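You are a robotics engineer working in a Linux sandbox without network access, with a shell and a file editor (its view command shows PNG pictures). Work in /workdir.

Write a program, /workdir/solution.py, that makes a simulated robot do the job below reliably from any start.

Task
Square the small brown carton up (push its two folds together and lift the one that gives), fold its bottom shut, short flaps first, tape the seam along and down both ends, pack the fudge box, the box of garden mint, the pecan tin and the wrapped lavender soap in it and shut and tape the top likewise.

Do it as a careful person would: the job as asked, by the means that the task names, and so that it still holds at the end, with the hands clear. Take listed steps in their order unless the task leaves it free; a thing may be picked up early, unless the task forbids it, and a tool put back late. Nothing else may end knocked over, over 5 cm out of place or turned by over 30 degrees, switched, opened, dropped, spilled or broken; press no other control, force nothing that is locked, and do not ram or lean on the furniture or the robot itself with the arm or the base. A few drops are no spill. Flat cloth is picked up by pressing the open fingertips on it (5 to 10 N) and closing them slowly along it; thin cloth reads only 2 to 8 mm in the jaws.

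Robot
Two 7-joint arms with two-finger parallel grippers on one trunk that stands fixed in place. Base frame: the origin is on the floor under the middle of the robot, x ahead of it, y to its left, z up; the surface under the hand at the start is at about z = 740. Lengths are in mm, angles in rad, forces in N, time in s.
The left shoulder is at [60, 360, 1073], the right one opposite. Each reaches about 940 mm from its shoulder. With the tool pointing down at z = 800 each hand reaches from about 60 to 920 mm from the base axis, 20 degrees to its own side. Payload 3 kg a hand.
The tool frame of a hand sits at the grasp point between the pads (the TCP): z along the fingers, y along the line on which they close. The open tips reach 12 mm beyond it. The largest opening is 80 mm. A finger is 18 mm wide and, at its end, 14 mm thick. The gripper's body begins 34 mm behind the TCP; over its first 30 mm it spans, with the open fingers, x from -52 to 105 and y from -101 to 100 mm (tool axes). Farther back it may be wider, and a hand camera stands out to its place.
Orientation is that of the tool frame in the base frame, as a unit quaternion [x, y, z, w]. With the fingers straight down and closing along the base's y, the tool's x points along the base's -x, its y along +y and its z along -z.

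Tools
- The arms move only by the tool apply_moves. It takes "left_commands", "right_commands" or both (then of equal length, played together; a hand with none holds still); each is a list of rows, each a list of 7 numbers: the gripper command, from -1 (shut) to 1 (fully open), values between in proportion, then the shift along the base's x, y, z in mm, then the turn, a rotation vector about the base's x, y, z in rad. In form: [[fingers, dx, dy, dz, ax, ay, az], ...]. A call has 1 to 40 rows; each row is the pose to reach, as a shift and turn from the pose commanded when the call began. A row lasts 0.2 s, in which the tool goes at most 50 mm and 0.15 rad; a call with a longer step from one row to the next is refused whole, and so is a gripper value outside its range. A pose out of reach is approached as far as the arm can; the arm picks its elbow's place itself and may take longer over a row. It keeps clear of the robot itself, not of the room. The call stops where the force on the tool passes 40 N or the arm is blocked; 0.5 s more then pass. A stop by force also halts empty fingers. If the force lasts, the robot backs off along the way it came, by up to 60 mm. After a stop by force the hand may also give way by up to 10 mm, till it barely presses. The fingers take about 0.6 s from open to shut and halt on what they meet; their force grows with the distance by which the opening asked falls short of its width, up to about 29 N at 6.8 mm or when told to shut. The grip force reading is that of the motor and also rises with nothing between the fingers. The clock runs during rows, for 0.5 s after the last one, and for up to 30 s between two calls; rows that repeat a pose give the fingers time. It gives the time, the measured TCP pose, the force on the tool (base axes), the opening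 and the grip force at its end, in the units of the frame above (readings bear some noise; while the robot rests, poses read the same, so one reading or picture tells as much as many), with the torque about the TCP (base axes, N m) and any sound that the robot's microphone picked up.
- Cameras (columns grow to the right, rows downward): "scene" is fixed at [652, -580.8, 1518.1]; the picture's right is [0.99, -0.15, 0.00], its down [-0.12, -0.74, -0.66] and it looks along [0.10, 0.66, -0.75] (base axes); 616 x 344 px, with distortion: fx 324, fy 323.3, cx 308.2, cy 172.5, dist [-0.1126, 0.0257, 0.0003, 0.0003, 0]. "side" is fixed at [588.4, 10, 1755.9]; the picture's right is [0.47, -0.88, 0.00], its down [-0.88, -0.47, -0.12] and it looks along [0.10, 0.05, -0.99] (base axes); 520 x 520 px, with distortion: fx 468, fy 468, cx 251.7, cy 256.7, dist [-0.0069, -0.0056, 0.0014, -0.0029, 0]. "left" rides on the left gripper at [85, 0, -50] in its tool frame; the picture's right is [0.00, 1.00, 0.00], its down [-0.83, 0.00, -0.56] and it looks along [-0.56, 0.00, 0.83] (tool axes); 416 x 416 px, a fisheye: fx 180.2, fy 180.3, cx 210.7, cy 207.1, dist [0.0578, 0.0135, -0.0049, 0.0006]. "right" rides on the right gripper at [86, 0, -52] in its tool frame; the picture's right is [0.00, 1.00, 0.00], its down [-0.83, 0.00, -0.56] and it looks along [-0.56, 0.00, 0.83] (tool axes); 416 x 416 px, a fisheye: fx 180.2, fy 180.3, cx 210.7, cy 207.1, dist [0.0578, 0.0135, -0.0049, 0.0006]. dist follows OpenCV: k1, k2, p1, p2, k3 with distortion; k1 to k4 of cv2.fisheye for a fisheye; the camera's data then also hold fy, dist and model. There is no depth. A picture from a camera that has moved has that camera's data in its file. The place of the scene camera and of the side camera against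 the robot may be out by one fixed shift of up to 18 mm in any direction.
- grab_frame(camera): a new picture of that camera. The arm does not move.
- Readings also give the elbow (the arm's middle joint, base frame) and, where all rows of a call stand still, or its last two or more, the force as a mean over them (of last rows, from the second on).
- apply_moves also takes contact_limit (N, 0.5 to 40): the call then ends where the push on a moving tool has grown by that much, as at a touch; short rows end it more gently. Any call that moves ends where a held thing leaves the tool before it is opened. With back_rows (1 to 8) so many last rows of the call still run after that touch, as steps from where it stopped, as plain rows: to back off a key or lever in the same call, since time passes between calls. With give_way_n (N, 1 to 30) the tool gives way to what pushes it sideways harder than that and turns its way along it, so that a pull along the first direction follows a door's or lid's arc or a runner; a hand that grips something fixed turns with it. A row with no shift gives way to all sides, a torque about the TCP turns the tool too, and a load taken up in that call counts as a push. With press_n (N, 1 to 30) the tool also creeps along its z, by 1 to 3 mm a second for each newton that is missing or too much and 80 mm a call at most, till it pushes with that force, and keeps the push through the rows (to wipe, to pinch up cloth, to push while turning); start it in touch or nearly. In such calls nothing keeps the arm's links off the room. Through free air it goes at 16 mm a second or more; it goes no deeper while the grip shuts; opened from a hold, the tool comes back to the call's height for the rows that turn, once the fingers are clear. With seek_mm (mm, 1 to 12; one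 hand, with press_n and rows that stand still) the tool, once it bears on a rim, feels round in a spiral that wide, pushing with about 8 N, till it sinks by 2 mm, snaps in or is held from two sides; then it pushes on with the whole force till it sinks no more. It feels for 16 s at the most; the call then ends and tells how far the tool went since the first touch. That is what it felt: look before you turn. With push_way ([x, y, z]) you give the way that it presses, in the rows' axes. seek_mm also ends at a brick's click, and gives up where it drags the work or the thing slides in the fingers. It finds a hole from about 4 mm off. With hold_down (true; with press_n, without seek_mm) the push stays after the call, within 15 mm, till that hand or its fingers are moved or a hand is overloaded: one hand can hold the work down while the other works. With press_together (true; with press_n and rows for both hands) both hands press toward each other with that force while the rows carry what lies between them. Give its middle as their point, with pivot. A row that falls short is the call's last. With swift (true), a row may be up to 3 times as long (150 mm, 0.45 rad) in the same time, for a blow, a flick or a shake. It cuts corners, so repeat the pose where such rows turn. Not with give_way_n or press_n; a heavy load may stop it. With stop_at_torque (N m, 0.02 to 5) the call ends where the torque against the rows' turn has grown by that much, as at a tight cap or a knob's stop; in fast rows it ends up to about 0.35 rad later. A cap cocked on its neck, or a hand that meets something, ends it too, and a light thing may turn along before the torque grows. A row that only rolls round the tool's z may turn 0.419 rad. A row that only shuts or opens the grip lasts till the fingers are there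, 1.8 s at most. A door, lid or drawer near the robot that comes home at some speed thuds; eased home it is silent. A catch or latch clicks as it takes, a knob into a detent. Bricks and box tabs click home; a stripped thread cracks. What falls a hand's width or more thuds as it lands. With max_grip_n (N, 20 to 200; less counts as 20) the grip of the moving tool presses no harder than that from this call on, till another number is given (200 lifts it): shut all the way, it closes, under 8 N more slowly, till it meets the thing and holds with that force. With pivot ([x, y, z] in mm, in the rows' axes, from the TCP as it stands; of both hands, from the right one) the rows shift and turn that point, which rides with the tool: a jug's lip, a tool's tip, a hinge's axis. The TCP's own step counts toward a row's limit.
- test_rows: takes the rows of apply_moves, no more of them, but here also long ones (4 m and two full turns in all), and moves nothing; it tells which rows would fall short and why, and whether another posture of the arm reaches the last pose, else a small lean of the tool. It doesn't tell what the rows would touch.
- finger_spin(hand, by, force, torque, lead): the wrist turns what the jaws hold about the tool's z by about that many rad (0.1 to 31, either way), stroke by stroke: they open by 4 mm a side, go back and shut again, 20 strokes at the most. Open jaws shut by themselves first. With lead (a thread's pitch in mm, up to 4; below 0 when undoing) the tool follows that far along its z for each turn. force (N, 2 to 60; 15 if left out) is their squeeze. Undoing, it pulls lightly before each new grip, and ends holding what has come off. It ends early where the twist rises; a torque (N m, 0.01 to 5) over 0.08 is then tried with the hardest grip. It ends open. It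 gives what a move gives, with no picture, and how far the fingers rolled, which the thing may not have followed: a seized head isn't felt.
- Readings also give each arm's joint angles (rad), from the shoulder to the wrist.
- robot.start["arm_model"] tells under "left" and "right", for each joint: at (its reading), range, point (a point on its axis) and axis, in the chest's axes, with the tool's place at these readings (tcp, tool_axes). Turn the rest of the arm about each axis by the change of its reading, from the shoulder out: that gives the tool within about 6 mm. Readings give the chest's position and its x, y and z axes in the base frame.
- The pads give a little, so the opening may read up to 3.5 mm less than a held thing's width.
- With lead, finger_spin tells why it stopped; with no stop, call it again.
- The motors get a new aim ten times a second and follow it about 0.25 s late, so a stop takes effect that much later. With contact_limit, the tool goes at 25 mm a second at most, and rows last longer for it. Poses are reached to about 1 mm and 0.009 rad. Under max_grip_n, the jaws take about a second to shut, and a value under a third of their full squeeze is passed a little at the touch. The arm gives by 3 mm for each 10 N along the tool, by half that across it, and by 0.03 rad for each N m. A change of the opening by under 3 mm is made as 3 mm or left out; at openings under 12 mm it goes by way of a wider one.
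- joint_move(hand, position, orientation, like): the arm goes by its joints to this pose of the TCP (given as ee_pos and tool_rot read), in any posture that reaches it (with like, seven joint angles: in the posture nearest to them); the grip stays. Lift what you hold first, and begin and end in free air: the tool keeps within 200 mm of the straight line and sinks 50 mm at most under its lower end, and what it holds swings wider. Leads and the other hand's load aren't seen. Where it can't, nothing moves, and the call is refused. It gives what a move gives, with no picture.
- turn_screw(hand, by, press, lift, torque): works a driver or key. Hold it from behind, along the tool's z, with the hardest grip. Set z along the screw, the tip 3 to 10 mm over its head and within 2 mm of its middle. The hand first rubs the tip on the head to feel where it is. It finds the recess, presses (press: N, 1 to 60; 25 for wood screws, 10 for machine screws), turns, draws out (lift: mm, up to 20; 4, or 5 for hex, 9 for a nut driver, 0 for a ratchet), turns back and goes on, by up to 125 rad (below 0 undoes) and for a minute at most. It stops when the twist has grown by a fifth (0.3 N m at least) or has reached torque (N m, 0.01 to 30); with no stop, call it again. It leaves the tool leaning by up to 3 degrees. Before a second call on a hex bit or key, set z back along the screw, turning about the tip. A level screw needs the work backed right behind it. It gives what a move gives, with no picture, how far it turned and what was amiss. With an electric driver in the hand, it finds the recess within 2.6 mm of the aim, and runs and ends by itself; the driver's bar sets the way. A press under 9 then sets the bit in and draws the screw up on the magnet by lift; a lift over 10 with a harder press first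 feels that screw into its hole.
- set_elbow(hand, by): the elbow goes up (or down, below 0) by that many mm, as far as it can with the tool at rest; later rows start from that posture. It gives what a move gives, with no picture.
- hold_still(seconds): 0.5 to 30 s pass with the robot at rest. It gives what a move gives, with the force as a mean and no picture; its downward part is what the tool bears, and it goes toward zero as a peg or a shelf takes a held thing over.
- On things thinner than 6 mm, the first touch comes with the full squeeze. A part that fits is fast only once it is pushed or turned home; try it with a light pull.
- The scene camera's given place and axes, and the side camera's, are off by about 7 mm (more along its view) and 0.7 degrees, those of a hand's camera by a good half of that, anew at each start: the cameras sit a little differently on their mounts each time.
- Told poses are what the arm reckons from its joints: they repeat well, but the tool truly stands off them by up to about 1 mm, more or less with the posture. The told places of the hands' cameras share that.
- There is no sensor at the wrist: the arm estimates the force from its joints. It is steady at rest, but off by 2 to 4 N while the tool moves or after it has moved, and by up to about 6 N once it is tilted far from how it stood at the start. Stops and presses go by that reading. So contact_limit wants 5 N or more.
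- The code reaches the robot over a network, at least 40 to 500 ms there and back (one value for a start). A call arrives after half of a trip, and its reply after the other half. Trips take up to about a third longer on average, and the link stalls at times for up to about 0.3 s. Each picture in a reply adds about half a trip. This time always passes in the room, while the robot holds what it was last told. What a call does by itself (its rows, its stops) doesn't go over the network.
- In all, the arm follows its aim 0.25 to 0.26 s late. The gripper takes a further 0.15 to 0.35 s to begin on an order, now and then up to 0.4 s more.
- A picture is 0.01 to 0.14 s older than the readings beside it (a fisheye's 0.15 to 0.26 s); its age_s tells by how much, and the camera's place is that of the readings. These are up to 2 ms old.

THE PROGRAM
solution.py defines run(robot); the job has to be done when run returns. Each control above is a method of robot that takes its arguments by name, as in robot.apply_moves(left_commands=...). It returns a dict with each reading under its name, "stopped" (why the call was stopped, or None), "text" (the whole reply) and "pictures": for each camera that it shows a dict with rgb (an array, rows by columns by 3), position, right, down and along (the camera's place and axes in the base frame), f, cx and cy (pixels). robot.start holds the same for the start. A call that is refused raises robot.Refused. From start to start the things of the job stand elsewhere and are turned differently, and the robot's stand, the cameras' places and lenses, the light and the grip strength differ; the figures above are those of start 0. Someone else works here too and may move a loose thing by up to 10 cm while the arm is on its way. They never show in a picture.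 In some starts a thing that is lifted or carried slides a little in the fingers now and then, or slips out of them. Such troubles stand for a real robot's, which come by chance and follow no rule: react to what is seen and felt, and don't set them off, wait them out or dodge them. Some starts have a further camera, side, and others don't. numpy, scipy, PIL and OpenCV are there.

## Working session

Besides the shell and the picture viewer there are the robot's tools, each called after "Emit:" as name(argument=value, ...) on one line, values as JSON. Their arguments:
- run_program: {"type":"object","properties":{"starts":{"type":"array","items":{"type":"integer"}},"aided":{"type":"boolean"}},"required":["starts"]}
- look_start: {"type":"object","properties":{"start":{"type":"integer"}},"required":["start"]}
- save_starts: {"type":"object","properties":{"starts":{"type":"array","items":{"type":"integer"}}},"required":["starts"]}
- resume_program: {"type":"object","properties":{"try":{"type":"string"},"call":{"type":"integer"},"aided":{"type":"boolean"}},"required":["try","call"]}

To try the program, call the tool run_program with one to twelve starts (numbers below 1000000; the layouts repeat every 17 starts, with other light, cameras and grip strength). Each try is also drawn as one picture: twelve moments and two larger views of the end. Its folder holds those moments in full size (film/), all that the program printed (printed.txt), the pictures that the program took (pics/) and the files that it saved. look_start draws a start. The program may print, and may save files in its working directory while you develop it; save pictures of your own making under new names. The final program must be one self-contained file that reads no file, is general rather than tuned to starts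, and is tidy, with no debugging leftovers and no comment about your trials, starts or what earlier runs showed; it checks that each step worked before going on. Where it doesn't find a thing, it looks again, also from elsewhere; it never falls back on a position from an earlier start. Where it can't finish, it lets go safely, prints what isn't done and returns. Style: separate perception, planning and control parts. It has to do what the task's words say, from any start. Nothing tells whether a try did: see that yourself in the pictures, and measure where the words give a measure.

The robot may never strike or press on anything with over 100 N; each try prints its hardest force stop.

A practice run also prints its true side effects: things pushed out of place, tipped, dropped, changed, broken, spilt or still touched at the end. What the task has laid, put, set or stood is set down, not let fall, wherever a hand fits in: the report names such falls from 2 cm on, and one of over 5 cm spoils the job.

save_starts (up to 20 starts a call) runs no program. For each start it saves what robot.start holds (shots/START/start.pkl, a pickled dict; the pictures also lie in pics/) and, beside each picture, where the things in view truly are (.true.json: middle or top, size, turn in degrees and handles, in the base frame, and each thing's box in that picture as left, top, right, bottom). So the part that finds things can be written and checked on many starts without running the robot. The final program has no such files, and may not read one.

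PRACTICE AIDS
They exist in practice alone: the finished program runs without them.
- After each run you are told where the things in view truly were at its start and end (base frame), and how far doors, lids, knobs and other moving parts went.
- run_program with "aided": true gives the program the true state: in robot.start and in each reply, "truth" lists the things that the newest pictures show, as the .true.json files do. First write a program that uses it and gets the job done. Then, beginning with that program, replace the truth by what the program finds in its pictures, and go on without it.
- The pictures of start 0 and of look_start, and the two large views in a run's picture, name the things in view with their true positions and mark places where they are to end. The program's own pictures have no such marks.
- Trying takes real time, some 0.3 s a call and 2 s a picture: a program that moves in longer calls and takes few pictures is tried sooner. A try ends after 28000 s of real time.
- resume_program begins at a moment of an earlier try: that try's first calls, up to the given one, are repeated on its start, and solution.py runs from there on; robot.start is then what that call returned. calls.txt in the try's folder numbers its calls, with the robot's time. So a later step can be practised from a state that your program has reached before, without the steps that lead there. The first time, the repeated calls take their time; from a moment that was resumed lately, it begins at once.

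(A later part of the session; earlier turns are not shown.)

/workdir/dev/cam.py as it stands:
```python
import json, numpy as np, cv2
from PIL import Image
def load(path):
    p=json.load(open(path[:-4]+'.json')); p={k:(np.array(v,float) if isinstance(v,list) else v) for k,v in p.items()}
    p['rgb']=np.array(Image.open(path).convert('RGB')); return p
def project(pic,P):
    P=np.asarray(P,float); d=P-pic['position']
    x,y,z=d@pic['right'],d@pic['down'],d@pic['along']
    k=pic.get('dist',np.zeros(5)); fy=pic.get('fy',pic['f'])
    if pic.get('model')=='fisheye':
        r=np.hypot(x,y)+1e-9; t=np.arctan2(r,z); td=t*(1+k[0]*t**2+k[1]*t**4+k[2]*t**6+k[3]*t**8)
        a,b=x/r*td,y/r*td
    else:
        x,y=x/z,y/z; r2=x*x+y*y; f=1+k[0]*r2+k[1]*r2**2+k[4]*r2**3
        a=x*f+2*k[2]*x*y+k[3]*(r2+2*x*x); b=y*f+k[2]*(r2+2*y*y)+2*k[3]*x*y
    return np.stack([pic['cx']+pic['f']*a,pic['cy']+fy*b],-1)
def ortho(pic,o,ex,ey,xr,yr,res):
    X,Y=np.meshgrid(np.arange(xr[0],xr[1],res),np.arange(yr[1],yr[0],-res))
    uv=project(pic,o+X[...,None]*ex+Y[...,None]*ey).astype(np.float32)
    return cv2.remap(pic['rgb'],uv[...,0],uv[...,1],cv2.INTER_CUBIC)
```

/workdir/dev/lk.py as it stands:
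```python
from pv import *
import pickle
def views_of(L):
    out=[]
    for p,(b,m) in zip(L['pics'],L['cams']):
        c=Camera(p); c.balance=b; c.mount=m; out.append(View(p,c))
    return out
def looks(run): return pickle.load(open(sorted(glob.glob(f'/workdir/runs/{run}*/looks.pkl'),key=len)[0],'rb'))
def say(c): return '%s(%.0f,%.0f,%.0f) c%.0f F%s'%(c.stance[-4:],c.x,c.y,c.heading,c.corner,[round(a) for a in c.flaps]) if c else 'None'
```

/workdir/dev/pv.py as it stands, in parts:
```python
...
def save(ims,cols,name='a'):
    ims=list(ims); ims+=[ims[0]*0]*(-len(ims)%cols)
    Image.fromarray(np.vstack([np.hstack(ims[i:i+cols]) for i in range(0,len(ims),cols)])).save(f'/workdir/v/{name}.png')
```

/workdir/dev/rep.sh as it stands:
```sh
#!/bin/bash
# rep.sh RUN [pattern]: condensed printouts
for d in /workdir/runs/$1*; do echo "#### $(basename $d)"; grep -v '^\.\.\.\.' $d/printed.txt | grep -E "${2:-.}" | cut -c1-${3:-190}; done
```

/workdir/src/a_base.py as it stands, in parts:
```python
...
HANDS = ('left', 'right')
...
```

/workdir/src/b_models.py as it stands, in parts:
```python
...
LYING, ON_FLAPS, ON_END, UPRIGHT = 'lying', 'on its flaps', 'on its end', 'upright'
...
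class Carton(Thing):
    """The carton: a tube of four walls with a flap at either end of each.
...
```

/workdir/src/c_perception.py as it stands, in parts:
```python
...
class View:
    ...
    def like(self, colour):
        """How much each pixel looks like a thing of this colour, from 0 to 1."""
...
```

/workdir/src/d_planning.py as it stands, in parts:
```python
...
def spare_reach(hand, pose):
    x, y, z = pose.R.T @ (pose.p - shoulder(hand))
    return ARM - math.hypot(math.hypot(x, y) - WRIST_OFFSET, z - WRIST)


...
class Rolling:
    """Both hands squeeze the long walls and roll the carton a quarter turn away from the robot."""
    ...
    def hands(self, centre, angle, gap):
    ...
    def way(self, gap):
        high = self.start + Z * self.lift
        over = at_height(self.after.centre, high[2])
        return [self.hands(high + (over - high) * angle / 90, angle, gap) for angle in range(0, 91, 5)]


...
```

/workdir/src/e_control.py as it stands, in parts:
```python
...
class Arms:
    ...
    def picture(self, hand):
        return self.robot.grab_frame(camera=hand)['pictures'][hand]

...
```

```bash
cd /workdir; cat dev/hook.py; cat dev/pv.py; dev/rep.sh 091_start34 '[a-z]' 170 | tail -40
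```

```text
# ---------------- development only
import pickle, base64, os, sys, time
np.set_printoptions(precision=1, suppress=True, linewidth=200)
N_ = 'small brown carton'
def box_fit(T):
    th=None
    for n in ('left','right','back'):
        if N_+' %s wall'%n in T: th=T[N_+' %s wall'%n]['now']; th=180-th if n=='back' else th
    if th is None: th=DEV.get('th',90)
    DEV['th']=th
    e=vec(cos(th),0,sin(th)); n=vec(sin(th),0,-cos(th))
    mid={'front':-75*e-1.75*Z,'back':75*e+1.75*Z,'left':vec(-105,0,0)-1.75*n,'right':vec(105,0,0)+1.75*n}
    A=[];B=[]
    for s,m in mid.items():
        k=N_ if s=='front' else N_+' %s wall'%s
        if k in T: A.append(m); B.append(T[k]['centre'])
        for end,sg in (('bottom',-1),('top',1)):
            k=N_+' %s %s flap'%(s,end)
            if k in T: A.append(m+vec(0,sg*(50.5 if s in('front','back') else 47),0)); B.append(T[k]['pivot'])
    A=np.array(A,float);B=np.array(B,float)
    if len(A)<3: return None
    Q=Rotation.align_vectors(B-B.mean(0),A-A.mean(0))[0].as_matrix()
    return B.mean(0)-Q@A.mean(0),Q,th
def true_carton(T,like):
    b=box_fit(T)
    if b is None: return None
    c,Q,th=b
    if abs(Q[2,2])>.7: st=LYING; hd=heading_of(Q[:,0])
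    elif abs(Q[2,0])>.7: st=ON_END; hd=heading_of(-Q[:,1])
    else: st=ON_FLAPS if c[2]>830 else UPRIGHT; hd=heading_of(Q[:,0]); th=th if Q[2,1]<0 else 180-th
    k=replace(like,x=c[0],y=c[1],heading=like.heading+wrap(hd-like.heading,180),stance=st,corner=th); F=list(k.flaps)
    for i in range(4):
        for n,t in T.items():
            if n.endswith(' flap') and np.linalg.norm(vec(*t['pivot'])-k.hinge(i)[0])<25: F[i]=t['now']
    return replace(k,flaps=tuple(F))
def say(c): return '%s(%.0f,%.0f,%.0f) c%.0f F%s'%(c.stance[-4:],c.x,c.y,c.heading,c.corner,[round(a) for a in c.flaps]) if c else 'None'
DEV={'T':{},'n':0,'log':[],'use_truth':USE_TRUTH}
def in_hand(o,n):
    T={t['name']:t for t in o.get('truth') or []}
    for h,names in (('right',['blue tape gun']),('left',[k.name for k in KINDS])):
        w=o[h+'_gripper_width']; p=vec(*o[h+'_ee_pos']); R=Rotation.from_quat(o[h+'_tool_rot']).as_matrix()
        if o[h+'_grip_force']<8 or w<12: DEV.pop('held'+h,0); continue
        near=[T[k] for k in names if k in T and np.linalg.norm(vec(*T[k]['centre'])-p)<70]
        if not near: continue
        t=min(near,key=lambda t:np.linalg.norm(vec(*t['centre'])-p)); q=R.T@(vec(*t['centre'])-p); old=DEV.get('held'+h)
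        if old is None or np.linalg.norm(q-old)>2.5: print('    #%d %s in hand'%(n,t['name'][-8:]),q,'w%.1f'%w,'SLID' if old is not None else ''); DEV['held'+h]=q
class Spy:
    def __init__(s,r): s.r=r; s.start=r.start; s.Refused=r.Refused; s.n=CALL0; s.note(r.start)
    def note(s,o):
        for t in o.get('truth') or []: DEV['T'][t['name']]=t
        DEV['time']=o.get('time_s',DEV.get('time'))
    def __getattr__(s,name):
        def f(**k):
            s.n+=1; DEV['n']=s.n
            o=getattr(s.r,name)(**k)
            if name=='grab_frame': s.note(o)
            else: DEV['time']=o['time_s']
            if name=='joint_move' and sys._getframe(2).f_code.co_name!='unwind': print('    #%d jm'%s.n,sys._getframe(2).f_code.co_name,k['hand'],DEV.get('q',{}).get(k['hand']),'->',np.round(o[k['hand']+'_joint angles'],1),o['stopped'] or '')
            if name!='grab_frame': DEV['q']={h:np.round(o[h+'_joint angles'],1).tolist() for h in HANDS}
            if name=='apply_moves':
                in_hand(o,s.n)
                fr=sys._getframe(1)
                while fr and type(fr.f_locals.get('self')).__name__!='Job': fr=fr.f_back
                where='%s:%d'%(fr.f_code.co_name,fr.f_lineno) if fr else ''
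                ex=[l[:110] for l in o['text'].split('\n') if 'heard' in l or 'reach' in l or 'short' in l or 'itself' in l]
                F=[np.linalg.norm(o[h+'_ft_force']) for h in HANDS]
                if o['stopped'] or ex or max(F)>LOUD: print('    #%d %s F%s%s w%.1f,%.1f'%(s.n,where,np.round(o['left_ft_force']).astype(int),np.round(o['right_ft_force']).astype(int),o['left_gripper_width'],o['right_gripper_width']),(o['stopped'] or '')[:90],*ex)
            return o
        return f
_find=find_carton
def find_carton(views,guesses,loose):
    t0=time.time(); c=_find(views,guesses,loose); T=DEV['T']; tc=true_carton(T,c or guesses[0]) if T else None
    DEV['log'].append(dict(pics=[v.picture for v in views],guesses=[dict(g.__dict__) for g in guesses],loose=list(loose),truth=tc and dict(tc.__dict__),n=DEV['n'],cams=[(v.camera.balance,v.camera.mount) for v in views],T=dict(T)))
    print('  look #%d t%.0f %s a%.2f'%(DEV['n'],DEV['time'],say(c),agreement(views,c) if c else 0),'| true',say(tc),'%.1fs'%(time.time()-t0))
    return tc if DEV['use_truth'] and tc else c
def _watch(name):
    f=globals()[name]
    def g(*a,**k):
        o=f(*a,**k); it=name=='find_item'; views=a[1] if it else a[0]; t=DEV['T'].get(a[0].name if it else 'blue tape gun')
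        print('  %s #%d'%(a[0].name[-8:] if it else 'gun',DEV['n']),o and '(%.0f,%.0f,%.0f) a%.2f'%(o.x,o.y,o.heading,agreement(views,o,a[4] if len(a)>4 else ())),'err',t and o and vec(o.x-t['centre'][0],o.y-t['centre'][1],wrap(o.heading-t['yaw'],90)),t and (t['centre'] if not o else '',t['foot_top_z'],t['tilt']))
        DEV['log'].append(dict(pics=[v.picture for v in views],what=name,kind=it and a[0].name,n=DEV['n'],cams=[(v.camera.balance,v.camera.mount) for v in views],T=dict(DEV['T'])))
        return o
    globals()[name]=g
_watch('find_item'); _watch('find_gun')
_tape=tape_shares
def tape_shares(views,c):
    o=_tape(views,c); print('  TAPE #%d'%DEV['n'],np.round(o,2).tolist(),say(c),'a%.2f'%agreement(views,c))
    DEV['log'].append(dict(pics=[v.picture for v in views],what='tape',carton=dict(c.__dict__),n=DEV['n'],cams=[(v.camera.balance,v.camera.mount) for v in views],T=dict(DEV['T'])))
    return o
_views=Job.views_from
def views_from(self,poses): DEV['T']={k:v for k,v in DEV['T'].items() if not k.startswith(N_)}; return _views(self,poses)
Job.views_from=views_from
def state_of(job):
    d=lambda t: t and dict(t.__dict__)
    return dict(carton=d(job.carton),gun=d(job.gun),table=d(job.table),cams={h:d(c) for h,c in job.cameras.items()},items={k.name:i and (i.x,i.y,i.heading,i.foot) for k,i in job.items.items()},aim={h:tuple(p) for h,p in job.arms.aim.items()},
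      extra={k:v for k,v in job.__dict__.items() if isinstance(v,(int,float,bool))})
def restore(job,s):
    def mk(cls,d): o=object.__new__(cls); o.__dict__.update(d); return o
    job.carton=Carton(**s['carton']); job.gun=Gun(**{k:v for k,v in s['gun'].items() if k!='on_back'}); job.table=mk(Table,s['table']); job.cameras={h:mk(Camera,d) for h,d in s['cams'].items()}
    job.items={k:Item(*s['items'][k.name][:3],k,s['items'][k.name][3]) for k in KINDS}; job.arms.aim={h:Pose(*p) for h,p in s['aim'].items()}; job.__dict__.update(s['extra'])
def run(robot):
    job=Job(Spy(robot)); steps=job.steps(); states={}; cur=[0]
    if STATE: restore(job,pickle.loads(base64.b64decode(STATE)))
    _look=Job.look
    def look(self,*a,**k):
        _look(self,*a,**k); states[DEV['n']]=(cur[0],state_of(job))
    Job.look=look
    try:
        for k,(name,step) in enumerate(steps):
            if FIRST<=k<=LAST:
                cur[0]=k; print('== %d %s #%d t%.0f'%(k,name,DEV['n'],DEV['time']))
                if k: states[DEV['n']]=(k,state_of(job))
                step()
                if k==0: print('  edge',job.table.edge,say(job.carton),*[c.mount for c in job.cameras.values()])
        states[DEV['n']]=(LAST+1,state_of(job)); print('== end #%d t%.0f'%(DEV['n'],DEV['time']))
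    except (Trouble,robot.Refused) as e:
        print('FAILED',e); job.withdraw()
    finally:
        print(' '*3000)
        pickle.dump(states,open('states.pkl','wb')); pickle.dump(DEV['log'],open('looks.pkl','wb'))
import sys,glob,time; sys.path.insert(0,'/workdir/dev')
import numpy as np
np.set_printoptions(precision=1,suppress=True,linewidth=170)
from cam import load; from PIL import Image; import tr
exec(''.join(open(f).read() for f in sorted(glob.glob('/workdir/src/[a-d]_*.py'))))
def draw(view,things,cover=(),k=2,crop=None):
    im=cv2.resize(view.picture['rgb'],None,fx=k,fy=k,interpolation=cv2.INTER_CUBIC); P=[]
    for t in things:
        if t is None: continue
        e=Edges(view,t.blocks(),cover); P+=list(e.pixels)
        for p,o in zip(e.pixels,e.outline): cv2.circle(im,tuple(np.round((p+.5)*k-.5).astype(int)),1 if k>2 else 0,(0,255,255) if o else (255,0,255),-1); 
    if crop and P:
        c=((np.max(P,0)+np.min(P,0))/2*k).astype(int).clip(crop//2,416*k-crop//2); im=im[c[1]-crop//2:c[1]+crop//2,c[0]-crop//2:c[0]+crop//2]
    return im
def save(ims,cols,name='a'):
    ims=list(ims); ims+=[ims[0]*0]*(-len(ims)%cols)
    Image.fromarray(np.vstack([np.hstack(ims[i:i+cols]) for i in range(0,len(ims),cols)])).save(f'/workdir/v/{name}.png')
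  der soap #12 (646,217,-91) a0.90 err [ 5.  -0.5 -0.8] ('', [744.0, 770.0], 0)
  edge 556.0 ying(733,-127,-92) c2 F[0, 0, 0, 0] [-1.7  6.5  2.3  0.2  0.2 -0.7] [ 0.8 -1.2 -2.3  0.3 -0.2 -0.1]
== 1 squaring the carton #12 t16
  look #19 t33 ying(654,-130,-93) c2 F[0, 0, 0, 0] a0.78 | true ying(653,-130,-94) c2 F[0, 0, 0, 0] 2.0s
    #24 break_creases:1632 F[ 1 26  2][ -3 -27   3] w0.0,0.0 
  look #39 t95 ying(653,-147,-93) c80 F[1, 0, 0, 0] a0.74 | true ying(652,-147,-94) c80 F[0, 0, 0, 0] 0.5s
== 2 standing the carton up #40 t99
    #42 jm tip_up right [0.8, -0.1, -0.7, 2.2, 0.4, 0.9, -1.4] -> [ 0.7 -0.2  0.   2.7 -2.1  1.2  1.1] 
  look #51 t124 laps(682,-106,-90) c79 F[-2, 2, 1, 1] a0.76 | true laps(681,-107,-90) c79 F[0, 0, 0, 0] 2.0s
== 3 folding the bottom shut #53 t131
  look #60 t159 laps(681,-106,-86) c87 F[100, 99, -3, -1] a0.65 | true laps(681,-106,-87) c87 F[102, 101, -1, -2] 4.6s
  look #70 t184 laps(681,-110,-20) c88 F[100, 99, -1, -1] a0.80 | true laps(681,-110,-20) c87 F[94, 93, -1, 0] 0.7s
  look #77 t205 laps(681,-110,-19) c87 F[100, 99, 52, 49] a0.72 | true laps(680,-110,-20) c87 F[90, 91, 50, 50] 0.6s
== 4 taping the bottom #77 t205
  gun #82 (785,-437,-3) a0.90 err [1.9 0.1 0.4] ('', [740.0, 798.0], 0)
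  gun #89 (785,-437,-3) a0.91 err [ 1.7 -0.1  0.3] ('', [740.0, 798.0], 0)
    #93 tape gun in hand [-31.   17.6  -1.5] w22.0 
    #96 press_tape_on:1829 F[-2 -1 13][ 3 -2 -5] w78.5,23.0  heard: rip
    #97 lay_tape:1809 F[-2 -1 12][ 4  0 -3] w78.5,23.0  heard: rip, rip
    #101 lay_tape:1815 F[-2  2 14][0 0 1] w40.0,23.0  heard: rip, rip, rip, rip, rip
    #102 lay_tape:1816 F[-3  2 14][-1  0 -5] w40.0,22.3  heard: rip
    #104 press_tape_on:1829 F[ 3  0 13][-8  2 -5] w40.0,22.0  heard: rip
    #105 lay_tape:1818 F[ 2  0 13][-5  2 -4] w40.0,22.0  heard: rip, rip
    #106 lay_tape:1819 F[ 3  0 13][-1  1 -6] w40.0,22.0  heard: snap
  gun #117 (787,-437,-2) a0.90 err [ 1.7 -0.2  0.8] ('', [740.0, 798.0], 0)
  look #120 t321 laps(682,-108,-19) c88 F[100, 99, 81, 69] a0.73 | true laps(682,-108,-19) c87 F[90, 91, 90, 90] 0.6s
  TAPE #124 [1.0, 1.0, 1.0] laps(682,-110,-19) c87 F[100, 99, 90, 90] a0.76
== 5 turning the carton over #124 t327
  look #127 t331 laps(683,-109,-19) c87 F[100, 99, 89, 89] a0.70 | true laps(682,-108,-19) c87 F[90, 91, 90, 90] 0.3s
    #137 roll_over:1920 F[ 3 11  2][-3 -9  0] w60.5,60.8  left hand out of reach, approached as far as the arm can: row 7 (row 7: the arm is stretched; short by 9.0 mm 
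Starting the step anew: a hand could not reach its place.
  look #144 t379 laps(687,-106,-19) c92 F[48, 26, 94, 78] a0.65 | true ight(687,-107,-19) c92 F[0, 0, 1, 0] 4.5s
    #149 roll_over:1920 F[ 7 20  7][ -7 -18   8] w60.8,61.2 
    #154 roll_over:1920 F[12 15  2][-11 -16  -2] w60.8,60.8  left hand out of reach, approached as far as the arm can: row 7 (row 7: the arm is stretched; short by 9.0 mm
Starting the step anew: a hand could not reach its place.
  look #161 t429 laps(697,-102,-20) c88 F[49, 80, 55, 70] a0.67 | true laps(697,-102,-20) c88 F[90, 90, 90, 90] 1.8s
    #171 roll_over:1919 F[ 8 16  0][ -7 -15  -1] w60.5,60.1  left hand out of reach, approached as far as the arm can: row 20 (row 20: the arm is stretched; short by 5.0 
Starting the step anew: a hand could not reach its place.
  look #178 t477 laps(706,-104,-22) c93 F[77, 27, 94, 76] a0.73 | true ight(705,-105,-22) c93 F[1, 0, 1, 0] 2.0s
FAILED the carton does not come out as it should
```

```bash
cd /workdir/dev; cat > t.py <<'E'
from pv import *
for x,y in ((681,-110),(688,-159),(690,-200),(620,-110),(620,-200),(685,-60)):
  for h in (-20,-10,0):
    c=Carton(x,y,h,ON_FLAPS,88); r=Rolling(c); r2=Rolling(r.after); out=[]
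    for p in (r,r2):
        w=[p.hands(p.start,0,20),*p.way(-5)[::6],p.hands(p.after.centre,90,20)]
        out.append([[round(spare_reach(hd,q[i])) for q in w] for i,hd in enumerate(HANDS)])
    print(x,y,h,'L',out[0][0],out[1][0],'R',min(out[0][1]),min(out[1][1]))
E
python t.py; for s in 35 46; do ../dev/rep.sh 091_start$s '[a-z]' 200 | sed -n '/== 5/,$p'; done
```

```text
681 -110 -20 L [92, 105, 78, 50, 30, 14] [50, 59, 52, 32, 1, -18] R 239 204
681 -110 -10 L [144, 152, 127, 101, 81, 69] [105, 109, 102, 82, 51, 35] R 189 154
681 -110 0 L [189, 192, 171, 147, 128, 120] [155, 155, 147, 127, 99, 86] R 135 102
688 -159 -20 L [73, 84, 57, 30, 10, -4] [32, 39, 32, 12, -20, -37] R 227 192
688 -159 -10 L [123, 129, 106, 80, 60, 50] [86, 88, 80, 60, 30, 16] R 175 141
688 -159 0 L [165, 166, 147, 124, 105, 100] [134, 131, 123, 104, 76, 66] R 121 88
690 -200 -20 L [59, 68, 42, 14, -6, -18] [19, 24, 16, -4, -35, -51] R 217 182
690 -200 -10 L [107, 111, 88, 63, 43, 35] [71, 72, 63, 43, 14, 1] R 164 131
690 -200 0 L [146, 145, 128, 106, 87, 84] [117, 113, 104, 86, 59, 50] R 109 78
620 -110 -20 L [149, 162, 136, 108, 88, 72] [108, 117, 110, 90, 59, 39] R 296 260
620 -110 -10 L [200, 208, 185, 158, 138, 126] [162, 166, 159, 139, 109, 92] R 246 211
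620 -110 0 L [243, 246, 227, 204, 185, 176] [211, 210, 203, 184, 156, 142] R 193 160
620 -200 -20 L [122, 130, 105, 78, 58, 46] [82, 87, 80, 59, 29, 12] R 280 245
620 -200 -10 L [168, 172, 150, 126, 106, 98] [134, 133, 126, 106, 77, 64] R 227 194
620 -200 0 L [204, 203, 187, 167, 148, 145] [178, 172, 165, 147, 121, 111] R 173 142
685 -60 -20 L [97, 112, 84, 56, 36, 19] [55, 65, 59, 39, 8, -13] R 235 201
685 -60 -10 L [150, 161, 135, 108, 88, 74] [111, 117, 110, 90, 59, 41] R 188 153
685 -60 0 L [198, 204, 182, 157, 137, 127] [163, 164, 157, 137, 107, 93] R 135 101
== 5 turning the carton over #123 t309
  look #126 t311 laps(683,-169,-19) c87 F[99, 98, 89, 89] a0.77 | true laps(682,-168,-19) c87 F[90, 90, 90, 90] 0.3s
    #135 roll_over:1919 F[ 2  8 -1][  0 -11  -3] w60.2,60.2  left hand out of reach, approached as far as the arm can: row 19 (row 19: the arm is stretched; short by 3.0 m
Starting the step anew: a hand could not reach its place.
  look #142 t352 laps(687,-166,-18) c93 F[60, 31, 84, 93] a0.67 | true ight(688,-166,-18) c93 F[0, 0, 1, 0] 2.4s
    #151 roll_over:1919 F[10 13 -1][ -6 -16  -3] w60.2,60.5  left hand out of reach, approached as far as the arm can: row 20 (row 20: the arm is stretched; short by 4.0 m
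Starting the step anew: a hand could not reach its place.
  look #158 t395 laps(704,-163,-20) c88 F[63, 79, 55, 69] a0.70 | true laps(704,-162,-20) c87 F[90, 90, 90, 90] 2.5s
    #164 roll_over:1920 F[ 9 16 -3][ -7 -18   1] w60.2,60.2  left hand out of reach, approached as far as the arm can: row 2 (row 2: joint 7 at its end (1 is at the should
Starting the step anew: a hand could not reach its place.
    #169 views_from:1484 F[2 1 2][ 1 -2 -2] w79.9,79.9  left hand out of reach, approached as far as the arm can: row 2 (row 2: joint 7 at its end (1 is at the should
    #170 jm travel left [0.1, 0.9, 0.2, 1.1, 1.3, 1.6, 2.1] -> [ 0.2  0.3  0.4  1.6  0.2  0.9 -0.8] 
    #171 jm travel right [0.2, 0.3, -0.5, 2.1, 1.6, 1.6, 1.8] -> [ 0.4  0.  -0.4  1.9  0.5  1.1 -1.4] 
  look #173 t432 None a0.00 | true  end(718,-173,-23) c88 F[1, 1, 1, 0] 3.0s
  look #176 t437 None a0.00 | true  end(718,-173,-23) c88 F[1, 1, 1, 0] 3.2s
  look #179 t444 None a0.00 | true  end(718,-173,-23) c88 F[1, 1, 1, 0] 3.2s
FAILED the carton is not to be seen
== 5 turning the carton over #126 t325
  look #129 t329 laps(688,-159,-19) c88 F[96, 97, 90, 89] a0.73 | true laps(687,-158,-19) c87 F[90, 90, 90, 90] 0.3s
    #139 roll_over:1919 F[ 1 10  0][ -2 -14   2] w59.9,60.3  left hand out of reach, approached as far as the arm can: row 19 (row 19: the arm is stretched; short by 4.0 m
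    #140 squeezing:1546 F[-1  2  0][ 1 -4 -1] w59.6,59.9  heard: thud
Starting the step anew: a hand could not reach its place.
  look #146 t373 laps(695,-160,-16) c92 F[47, 78, 97, 80] a0.64 | true ight(694,-160,-17) c92 F[0, 0, 1, 0] 4.1s
    #156 roll_over:1919 F[ 7 13 -1][ -7 -15   0] w60.7,61.0  left hand out of reach, approached as far as the arm can: row 20 (row 20: the arm is stretched; short by 3.0 m
Starting the step anew: a hand could not reach its place.
  look #163 t421 laps(709,-153,-15) c88 F[48, 78, 81, 71] a0.75 | true laps(708,-152,-15) c87 F[90, 90, 90, 90] 1.8s
    #166 roll_over:1918 F[ 6 20  0][ -7 -24   2] w59.9,59.9 
    #167 roll_over:1919 F[ 6 20  0][ -5 -23  -1] w59.9,59.9 
    #168 roll_over:1920 F[ 4 19 10][ -8 -27   8] w58.8,59.9 
    #171 roll_over:1918 F[ 1 23  1][ -4 -27   5] w59.2,61.4 
    #172 roll_over:1919 F[ 5 18  0][ -5 -22   1] w59.6,60.7  left hand out of reach, approached as far as the arm can: row 20 (row 20: the arm is stretched; short by 5.0 m
    #173 squeezing:1546 F[-1  1 -1][ 1 -3  0] w59.6,59.9  heard: thud
Starting the step anew: a hand could not reach its place.
  look #179 t465 laps(716,-167,-15) c93 F[46, 78, 88, 86] a0.71 | true ight(717,-168,-16) c92 F[1, 0, 1, 1] 1.8s
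FAILED the carton does not come out as it should
```

```bash
cd /workdir; dev/rep.sh 091_start44 '[a-z]' 220 | sed -n '/== 4/,/== 5/p' | cut -c1-200;  dev/rep.sh 091_start44 'SLID|in hand' 220; grep -l 'tape gun in hand.*SLID' runs/*/printed.txt | while read f; do echo $f; grep 'tape gun in hand' $f | head -8; done | tail -90
```

```text
== 4 taping the bottom #76 t192
  gun #81 (682,-481,-1) a0.91 err [-2.4 -0.7 -0.3] ('', [740.0, 798.0], 0)
  gun #88 (682,-481,-1) a0.92 err [-2.5 -1.1 -0.1] ('', [740.0, 798.0], 0)
    #92 tape gun in hand [-35.3  17.4  -2.2] w22.1 
    #95 press_tape_on:1829 F[-4  0 13][ 7 -6  3] w78.7,22.4  heard: rip
    #96 lay_tape:1809 F[-5 -1 13][ 6 -8  5] w78.7,22.6  heard: rip, rip
    #100 lay_tape:1815 F[-2  0 14][ 0 -3 12] w39.8,22.6  heard: rip, rip, rip, rip, rip
    #101 lay_tape:1816 F[-2  0 14][-2 -3  4] w39.8,22.1  heard: rip
    #103 press_tape_on:1829 F[ 5 -4 12][-7  1  2] w39.7,22.1  heard: rip
    #104 lay_tape:1818 F[ 5 -4 12][-6 -2  4] w39.5,22.1  heard: rip, rip
    #105 lay_tape:1819 F[ 5 -2 13][-1 -1  5] w39.5,22.1  heard: snap
  gun #116 (682,-482,-1) a0.92 err [-2.6 -1.1 -0.4] ('', [740.0, 798.0], 0)
  look #119 t300 laps(622,-129,-20) c87 F[99, 99, 83, 70] a0.82 | true laps(622,-129,-20) c88 F[90, 91, 90, 90] 0.7s
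  TAPE #123 [1.0, 1.0, 1.0] laps(622,-131,-20) c88 F[99, 99, 89, 89] a0.70
== 5 turning the carton over #123 t305
#### 091_start44
    #92 tape gun in hand [-35.3  17.4  -2.2] w22.1 
    #171 udge box in hand [-27.    0.8  13.1] w47.7 
    #194 den mint in hand [-7.7  0.8 20.9] w69.8 
    #197 den mint in hand [-6.3 -1.2 21.5] w69.4 SLID
    #217 ecan tin in hand [-5.8 -1.3 20.2] w54.1 
    #240 der soap in hand [-24.2  -0.9   6.9] w49.8 
    #307 tape gun in hand [-35.4  16.8  -1.7] w22.1 
    #349 tape gun in hand [-46.6  17.5  -2. ] w22.1 
    #393 tape gun in hand [-34.4  17.6  -1.6] w22.1 
    #294 tape gun in hand [-29.   17.3  -2. ] w22.0 
runs/079_start16/printed.txt
    #95 tape gun in hand [-33.1  16.8  -2.4] w22.1 
    #98 tape gun in hand [-32.5  19.6  -2.7] w22.8 SLID
    #104 tape gun in hand [-34.4  16.8  -2.1] w22.1 SLID
    #387 tape gun in hand [-33.8  17.5  -2.2] w22.1 
runs/079_start2/printed.txt
    #91 tape gun in hand [-31.4  17.3  -1.6] w22.1 
    #95 tape gun in hand [-31.   19.6  -2.5] w23.1 SLID
    #100 tape gun in hand [-33.1  17.3  -2. ] w22.1 SLID
    #297 tape gun in hand [-30.9  16.5  -1.6] w22.1 
    #300 tape gun in hand [-31.8  18.8  -1.9] w22.8 SLID
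runs/079_start8/printed.txt
    #87 tape gun in hand [-29.9  17.1  -1.8] w22.1 
    #91 tape gun in hand [-28.6  19.4  -1.6] w23.1 SLID
    #96 tape gun in hand [-30.8  17.6  -1.4] w22.1 SLID
runs/082_start1/printed.txt
    #89 tape gun in hand [-32.1  15.9  -1.1] w22.0 
    #90 tape gun in hand [-33.9  17.2  -3.4] w22.0 SLID
    #378 tape gun in hand [-33.3  16.5  -2.2] w22.0 
    #381 tape gun in hand [-33.2  19.   -3.6] w22.6 SLID
    #388 tape gun in hand [-34.1  16.7  -3. ] w22.0 SLID
runs/082_start10/printed.txt
    #90 tape gun in hand [-31.   16.9  -2.1] w22.1 
    #95 tape gun in hand [-30.6  19.7  -2.8] w22.9 SLID
    #99 tape gun in hand [-31.8  16.9  -3. ] w22.1 SLID
    #331 tape gun in hand [-29.8  17.2  -1.9] w22.1 
    #338 tape gun in hand [-29.7  19.7  -2.6] w22.9 SLID
    #340 tape gun in hand [-30.6  16.6  -2.5] w22.1 SLID
runs/082_start12/printed.txt
    #93 tape gun in hand [-32.3  17.7  -1.4] w22.1 
    #102 tape gun in hand [-34.1  16.5  -2.9] w22.1 SLID
    #306 tape gun in hand [-32.1  17.6  -1.4] w22.1 
    #314 tape gun in hand [-33.2  19.4  -2.7] w23.4 SLID
    #315 tape gun in hand [-32.7  16.6  -2. ] w22.1 SLID
runs/082_start14/printed.txt
    #82 tape gun in hand [-29.1  17.6  -1.6] w22.0 
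    #105 tape gun in hand [-32.2  18.1  -2.5] w22.0 
    #130 tape gun in hand [-27.8  17.1  -1.6] w22.0 
    #198 tape gun in hand [-28.4  17.4  -2. ] w22.0 
    #199 tape gun in hand [-30.4  16.9  16.3] w21.8 SLID
    #203 tape gun in hand [-30.2  19.4  16.3] w22.6 SLID
    #207 tape gun in hand [-31.   16.6  15.2] w21.8 SLID
    #211 tape gun in hand [-34.3  17.1  16.6] w21.8 SLID
runs/082_start16/printed.txt
    #97 tape gun in hand [-32.9  17.6  -1.6] w22.1 
    #103 tape gun in hand [-33.1  20.3  -2.3] w23.1 SLID
    #106 tape gun in hand [-34.3  17.5  -2.4] w22.1 SLID
runs/085_start18/printed.txt
    #90 tape gun in hand [-33.9  16.9  -1.7] w22.1 
    #154 tape gun in hand [-46.9  17.   -2. ] w22.1 
    #181 tape gun in hand [-33.   17.1  -1.9] w22.1 
    #189 tape gun in hand [-34.   19.3  -3.3] w22.7 SLID
    #192 tape gun in hand [-34.9  16.8  -3.4] w22.1 SLID
runs/085_start24/printed.txt
    #91 tape gun in hand [-33.1  18.4  -1.6] w22.1 
    #104 tape gun in hand [-34.7  16.9  -3.2] w22.1 SLID
runs/085_start27/printed.txt
    #100 tape gun in hand [-32.5  17.1  -1.7] w22.0 
    #105 tape gun in hand [-32.3  20.   -1.6] w23.1 SLID
    #109 tape gun in hand [-34.1  16.9  -2.5] w22.0 SLID
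    #130 tape gun in hand [-43.8  17.   -1.9] w22.0 
runs/085_start30/printed.txt
    #91 tape gun in hand [-31.7  17.5  -1.8] w22.1 
    #106 tape gun in hand [-46.6  16.5  -2.5] w22.1 
    #133 tape gun in hand [-32.6  17.2  -1.9] w22.1 
    #136 tape gun in hand [-32.5  19.7  -2.2] w22.9 SLID
    #142 tape gun in hand [-34.9  16.9  -1.9] w22.1 SLID
runs/091_start47/printed.txt
    #92 tape gun in hand [-32.6  17.4  -1.5] w22.0 
    #97 tape gun in hand [-32.3  19.8  -2.4] w23.0 SLID
    #101 tape gun in hand [-33.9  16.7  -2.3] w22.0 SLID
    #307 tape gun in hand [-31.4  17.   -2.5] w22.0 
    #311 tape gun in hand [-32.   19.7  -2.6] w23.0 SLID
    #317 tape gun in hand [-33.4  17.2  -3. ] w22.0 SLID
runs/091_start48/printed.txt
    #84 tape gun in hand [-34.6  17.6  -1.8] w22.1 
    #87 tape gun in hand [-33.   19.6  -1.6] w23.1 SLID
    #93 tape gun in hand [-36.1  17.5  -1.8] w22.1 SLID
    #298 tape gun in hand [-34.9  17.6  -1.3] w22.1 
    #302 tape gun in hand [-33.7  20.8  -0.7] w23.1 SLID
    #307 tape gun in hand [-36.2  17.4  -0.7] w22.1 SLID
    #327 tape gun in hand [-48.2  17.9  -2.4] w22.1 
runs/091_start50/printed.txt
    #100 tape gun in hand [-35.5  17.6  -1.7] w22.1 
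    #105 tape gun in hand [-35.2  20.2  -2.5] w23.0 SLID
    #109 tape gun in hand [-36.8  17.1  -1.5] w22.1 SLID
    #316 tape gun in hand [-34.9  17.2  -1.4] w22.1 
    #320 tape gun in hand [-35.6  19.7  -1.2] w23.0 SLID
    #325 tape gun in hand [-36.9  17.   -1.1] w22.1 SLID
```

```bash
cd /workdir; dev/rep.sh 091_start44 '[a-z]' 220 | sed -n '/== 12/,$p' | cut -c1-220; dev/rep.sh 091_start48 '[a-z]' 220 | sed -n '/== 12/,$p' | cut -c1-200; sed -n 305,316p runs/091_start44/calls.txt | cut -c1-200
```

```text
== 12 taping the top #291 t675
  gun #296 (683,-482,-1) a0.93 err [-2.2 -0.9 -0.4] ('', [740.0, 798.0], 0)
  gun #303 (682,-482,-1) a0.92 err [-2.8 -1.1 -0.3] ('', [740.0, 798.0], 0)
    #307 tape gun in hand [-35.4  16.8  -1.7] w22.1 
    #318 hold_down:1798 F[-2  0  7][-1 -4  2] w40.2,22.1 stopped in row 4 (left hand): the force on the tool passed its limit at 46 N (the readings
    #320 jm tape_seam right [0.2, 0.1, -0.1, 2.3, 1.9, 1.2, 0.1] -> [-0.2  0.4 -0.4  1.8  1.5  1.9  0.2] 
  gun #329 (791,-487,-2) a0.89 err [-2.7 -1.7 -0.9] ('', [740.0, 798.0], 0)
  gun #334 (791,-486,-2) a0.89 err [-3.2 -1.1 -0.9] ('', [740.0, 798.0], 0)
  gun #345 (642,-455,-1) a0.95 err [-1.4 -0.  -0.8] ('', [740.0, 798.0], 0)
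    #349 tape gun in hand [-46.6  17.5  -2. ] w22.1 
  gun #357 (682,-483,-2) a0.91 err [-2.8 -1.2 -0.8] ('', [740.0, 798.0], 0)
  look #360 t809 ight(612,-103,-78) c92 F[89, 89, 41, 39] a0.68 | true ight(611,-101,-77) c92 F[90, 90, 41, 41] 1.4s
  TAPE #364 [0.1, 0.0, 0.0] ight(612,-101,-78) c93 F[89, 89, 90, 90] a0.44
  look #374 t838 ight(619,-133,-20) c92 F[89, 89, 43, 20] a0.77 | true ight(618,-132,-20) c92 F[90, 90, 41, 20] 0.6s
  look #381 t859 ight(619,-133,-21) c92 F[89, 89, 44, 38] a0.80 | true ight(619,-132,-20) c92 F[90, 90, 41, 38] 0.7s
  gun #389 (682,-483,-2) a0.94 err [-2.7 -0.8 -0.9] ('', [740.0, 798.0], 0)
    #393 tape gun in hand [-34.4  17.6  -1.6] w22.1 
    #396 press_tape_on:1829 F[-1 -2 12][ 6 -6  4] w79.5,22.6  heard: rip
    #397 lay_tape:1809 F[ 0 -3 11][ 5 -6  5] w79.5,22.6  heard: rip, rip
    #398 lay_tape:1809 F[ 1 -3 11][-1 -4 10] w79.5,22.6  heard: rip
    #401 lay_tape:1815 F[-2 -2 12][-2 -5 10] w39.7,22.6  heard: rip, rip, rip, rip, rip
    #402 lay_tape:1816 F[-1 -3 13][-4 -3  3] w39.7,22.1  heard: rip
    #405 lay_tape:1818 F[ 5 -4 11][-9  0  3] w39.0,22.1  heard: rip, rip
    #406 lay_tape:1819 F[ 4 -4 11][ 0 -3  3] w39.0,22.1  heard: snap
  gun #417 (684,-483,-2) a0.90 err [-2.4 -1.3 -0. ] ('', [740.0, 798.0], 0)
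  look #420 t961 ight(621,-132,-20) c92 F[89, 89, 80, 70] a0.75 | true ight(622,-131,-20) c92 F[90, 90, 90, 90] 0.5s
  TAPE #424 [1.0, 1.0, 1.0] ight(621,-132,-20) c93 F[89, 89, 90, 90] a0.69
== end #424 t966
== 12 taping the top #282 t708
  gun #287 (689,-493,-14) a0.90 err [-1.   3.6  0.4] ('', [740.0, 798.0], 0)
  gun #294 (689,-493,-14) a0.91 err [-1.1  3.7  0.4] ('', [740.0, 798.0], 0)
    #298 tape gun in hand [-34.9  17.6  -1.3] w22.1 
    #301 press_tape_on:1829 F[ 0  2 11][ 6 -3 -8] w78.8,23.1  heard: rip
    #302 tape gun in hand [-33.7  20.8  -0.7] w23.1 SLID
    #302 lay_tape:1809 F[ 1  2 10][ 5 -3 -6] w78.8,23.1  heard: rip, rip, rip
    #306 lay_tape:1815 F[-4  6 15][ 2  0 -1] w39.9,23.1  heard: rip, rip, rip, rip, rip
    #307 tape gun in hand [-36.2  17.4  -0.7] w22.1 SLID
    #307 lay_tape:1816 F[-3  5 15][-1  0 -5] w39.9,22.1  heard: rip, rip
    #310 lay_tape:1818 F[ 4  3 13][-7  2 -7] w39.3,22.1  heard: rip, rip
    #311 lay_tape:1819 F[ 3  3 13][ 2 -1 -9] w39.3,22.1  heard: snap
    #314 tape_seam:1791 F[ 0  2 -1][1 0 0] w39.9,0.0 stopped in row 18 (right hand): the held thing left the tool; the commanded pose is now th
Starting the step anew: stopped in row 18 (right hand): the held thing left the tool; the commanded pose is now the measured one.
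  gun #323 (688,-473,-54) a0.96 err [-0.6  4.   0.4] ('', [740.0, 798.0], 0)
    #327 tape gun in hand [-48.2  17.9  -2.4] w22.1 
  gun #335 (692,-491,-13) a0.89 err [-1.   3.8  0.6] ('', [740.0, 798.0], 0)
  look #338 t854 ight(625,-122,-20) c92 F[91, 89, 80, 70] a0.70 | true ight(625,-124,-20) c92 F[90, 90, 90, 90] 0.6s
  TAPE #342 [1.0, 1.0, 1.0] ight(625,-122,-21) c93 F[91, 89, 90, 90] a0.68
== end #342 t860
305 699.2 s apply_moves
306 702.0 s apply_moves
307 703.6 s apply_moves
308 708.5 s apply_moves
309 711.5 s apply_moves
310 713.8 s apply_moves
311 715.0 s apply_moves
312 716.1 s apply_moves
313 717.1 s apply_moves
314 718.2 s apply_moves
315 727.0 s apply_moves
316 729.3 s apply_moves
```

```bash
cd /workdir/dev; cat > t.py <<'E'
from lk import *
L=[l for l in looks('093') if 'pose' in l]
ims=[]
for l in L:
    v=views_of(l)[0]; m=v.like('blue')
    if l['what'] in ('s30','s0','up','ready'): ims+=[v.picture['rgb'],np.dstack([(m*255).astype(np.uint8)]*3)]
    print(l['what'],[int((m[r,150:280]>.5).sum()) for r in range(20,345,25)])
save(ims,4)
E
python t.py
```

```text
s100 [0, 0, 0, 0, 0, 0, 0, 0, 0, 0, 52, 56, 26]
s60 [0, 0, 0, 0, 0, 0, 28, 66, 81, 76, 71, 63, 25]
s30 [0, 0, 71, 113, 111, 105, 99, 92, 83, 76, 70, 60, 27]
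s15 [119, 119, 118, 115, 110, 105, 99, 92, 83, 75, 69, 58, 27]
s7 [119, 119, 118, 115, 110, 104, 98, 92, 83, 76, 71, 59, 29]
s0 [119, 119, 118, 114, 110, 104, 99, 91, 84, 75, 70, 60, 31]
up [116, 118, 115, 112, 107, 102, 94, 88, 81, 73, 67, 69, 41]
ready [118, 115, 117, 114, 110, 104, 97, 90, 83, 74, 67, 58, 33]
ready2 [117, 115, 116, 114, 110, 105, 97, 90, 82, 74, 68, 58, 34]
```

View /workdir/v/a.png

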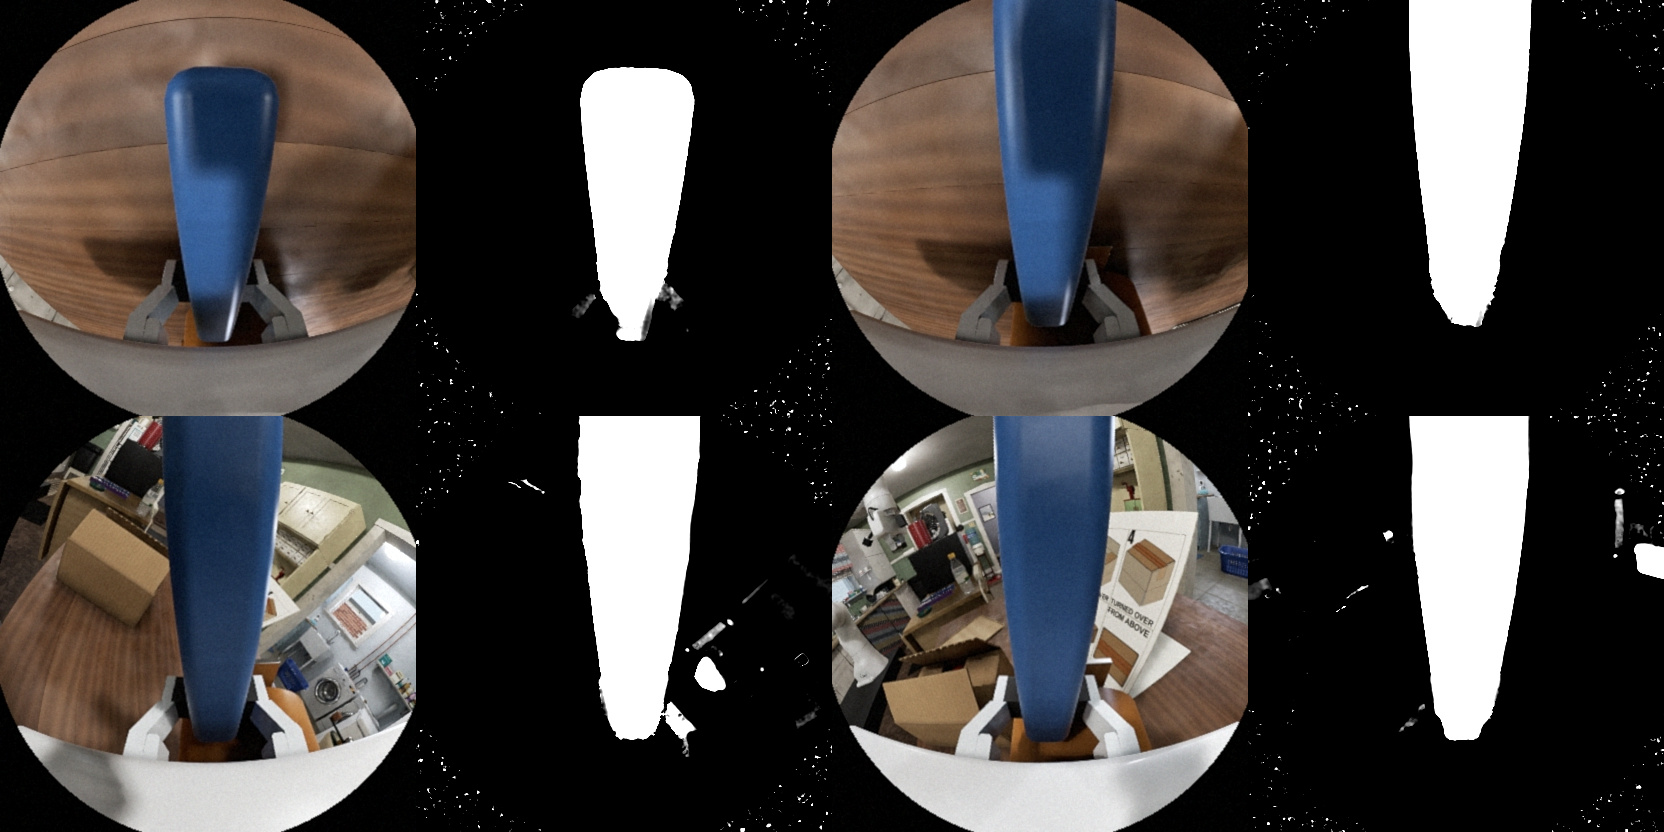

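```bash
cd /workdir; grep -h 'open_tube\|overbend' runs/08[2-9]*/printed.txt runs/091*/printed.txt | cut -c1-130 | head -70; ls runs/091_start48; 
```

```text
    #33 overbend:1605 F[0 0 1][-6 -8 20] w0.0,70.3 
    #30 open_tube:1648 F[ 0 -2  0][-6  0 22] w0.0,70.9 
    #31 open_tube:1648 F[ 0 -2  0][-5  0 22] w0.0,70.9 
    #32 open_tube:1649 F[ 1 -3  0][-6  0 22] w0.0,70.9 
    #33 open_tube:1652 F[ 0 -2 -1][-5  0 24] w0.0,71.0 
    #33 open_tube:1652 F[-3  1 -1][-3 -4 21] w0.0,72.6 
    #22 open_tube:1648 F[0 6 1][ 1 -1  1] w0.0,80.0 stopped in row 10 (right hand): the force on the tool passed its limit at 40 N
calls.txt
film
film.png
looks.pkl
pics
printed.txt
solution.py
states.pkl
```

```bash
cd /workdir; dev/rep.sh 091_start48 '[a-z]' 220 | sed -n '/== 1 /,/== 3/p' | cut -c1-220; grep -n 'open_tube' -A3 runs/091_start48/solution.py | head; sed -n 1640,1652p runs/091_start48/solution.py; sed -n 14,34p runs/091_start48/calls.txt
```

```text
== 1 squaring the carton #12 t17
    #16 break_creases:1632 F[ 2 26  2][ -3 -25   3] w0.0,0.0 
    #22 open_tube:1648 F[0 6 1][ 1 -1  1] w0.0,80.0 stopped in row 10 (right hand): the force on the tool passed its limit at 40 N (the readin
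  look #31 t78 ying(634,-158,-98) c81 F[2, 0, 0, 0] a0.84 | true ying(636,-158,-98) c80 F[0, 0, 0, 0] 0.5s
== 2 standing the carton up #32 t81
    #34 jm tip_up right [0.8, -0.2, -0.7, 2.3, 0.3, 0.9, -1.4] -> [ 0.8 -0.2  0.1  2.7 -2.   1.3  1. ] 
  look #43 t108 laps(622,-107,-90) c79 F[-1, 2, 1, 1] a0.76 | true laps(622,-108,-90) c78 F[0, 0, 0, 0] 2.0s
== 3 folding the bottom shut #44 t113
1626:            self.open_tube(plan, max(corner, 25))
1627-        self.overbend(plan)
1628-
1629-    def break_creases(self, plan):
--
1638:    def open_tube(self, plan, first):
1639-        """Opens the tube to a right angle with the right hand over its fold, and holds it down."""
1640-        arms = self.arms
1641-        arms.move(right=[arms.aim['right'].shifted(plan.u * 8 + Z * 40), plan.clawing(first, 10, 30)])
        arms = self.arms
        arms.move(right=[arms.aim['right'].shifted(plan.u * 8 + Z * 40), plan.clawing(first, 10, 30)])
        arms.move(right=plan.clawing(first, 10, 3), step=15)
        corners = np.arange(88, first - 1, -3)[::-1]
        squeezes = np.interp(corners, (20, 40, 55), (4, 2, 1))
        arms.move_pairs([(plan.pushing(corner, squeeze), plan.clawing(corner, -squeeze - corner / 22.5, 1))
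                         for corner, squeeze in zip(corners, squeezes)])
        for _ in range(2):
            arms.move(plan.pushing(88, -20), plan.clawing(88, -5, -10), step=1.2, may_stop=True)
        arms.move(left=plan.pushing(88, -30))
        if arms.force('right')[2] < 8:
            raise Trouble('the tube sank back')
        arms.move(left=plan.pushing(88, -50).shifted(Z * 160), step=30)
14 26.3 s apply_moves
15 27.8 s apply_moves
16 30.4 s apply_moves
17 37.1 s apply_moves
18 41.1 s apply_moves
19 44.6 s apply_moves
20 45.8 s apply_moves
21 51.1 s apply_moves
22 53.9 s apply_moves
23 56.6 s apply_moves
24 57.6 s apply_moves
25 60.4 s apply_moves
26 65.3 s apply_moves
27 71.0 s apply_moves
28 72.2 s apply_moves
29 77.5 s apply_moves
30 77.8 s grab_frame
31 78.3 s grab_frame
32 81.2 s joint_move
33 84.9 s apply_moves
34 89.1 s joint_move
```

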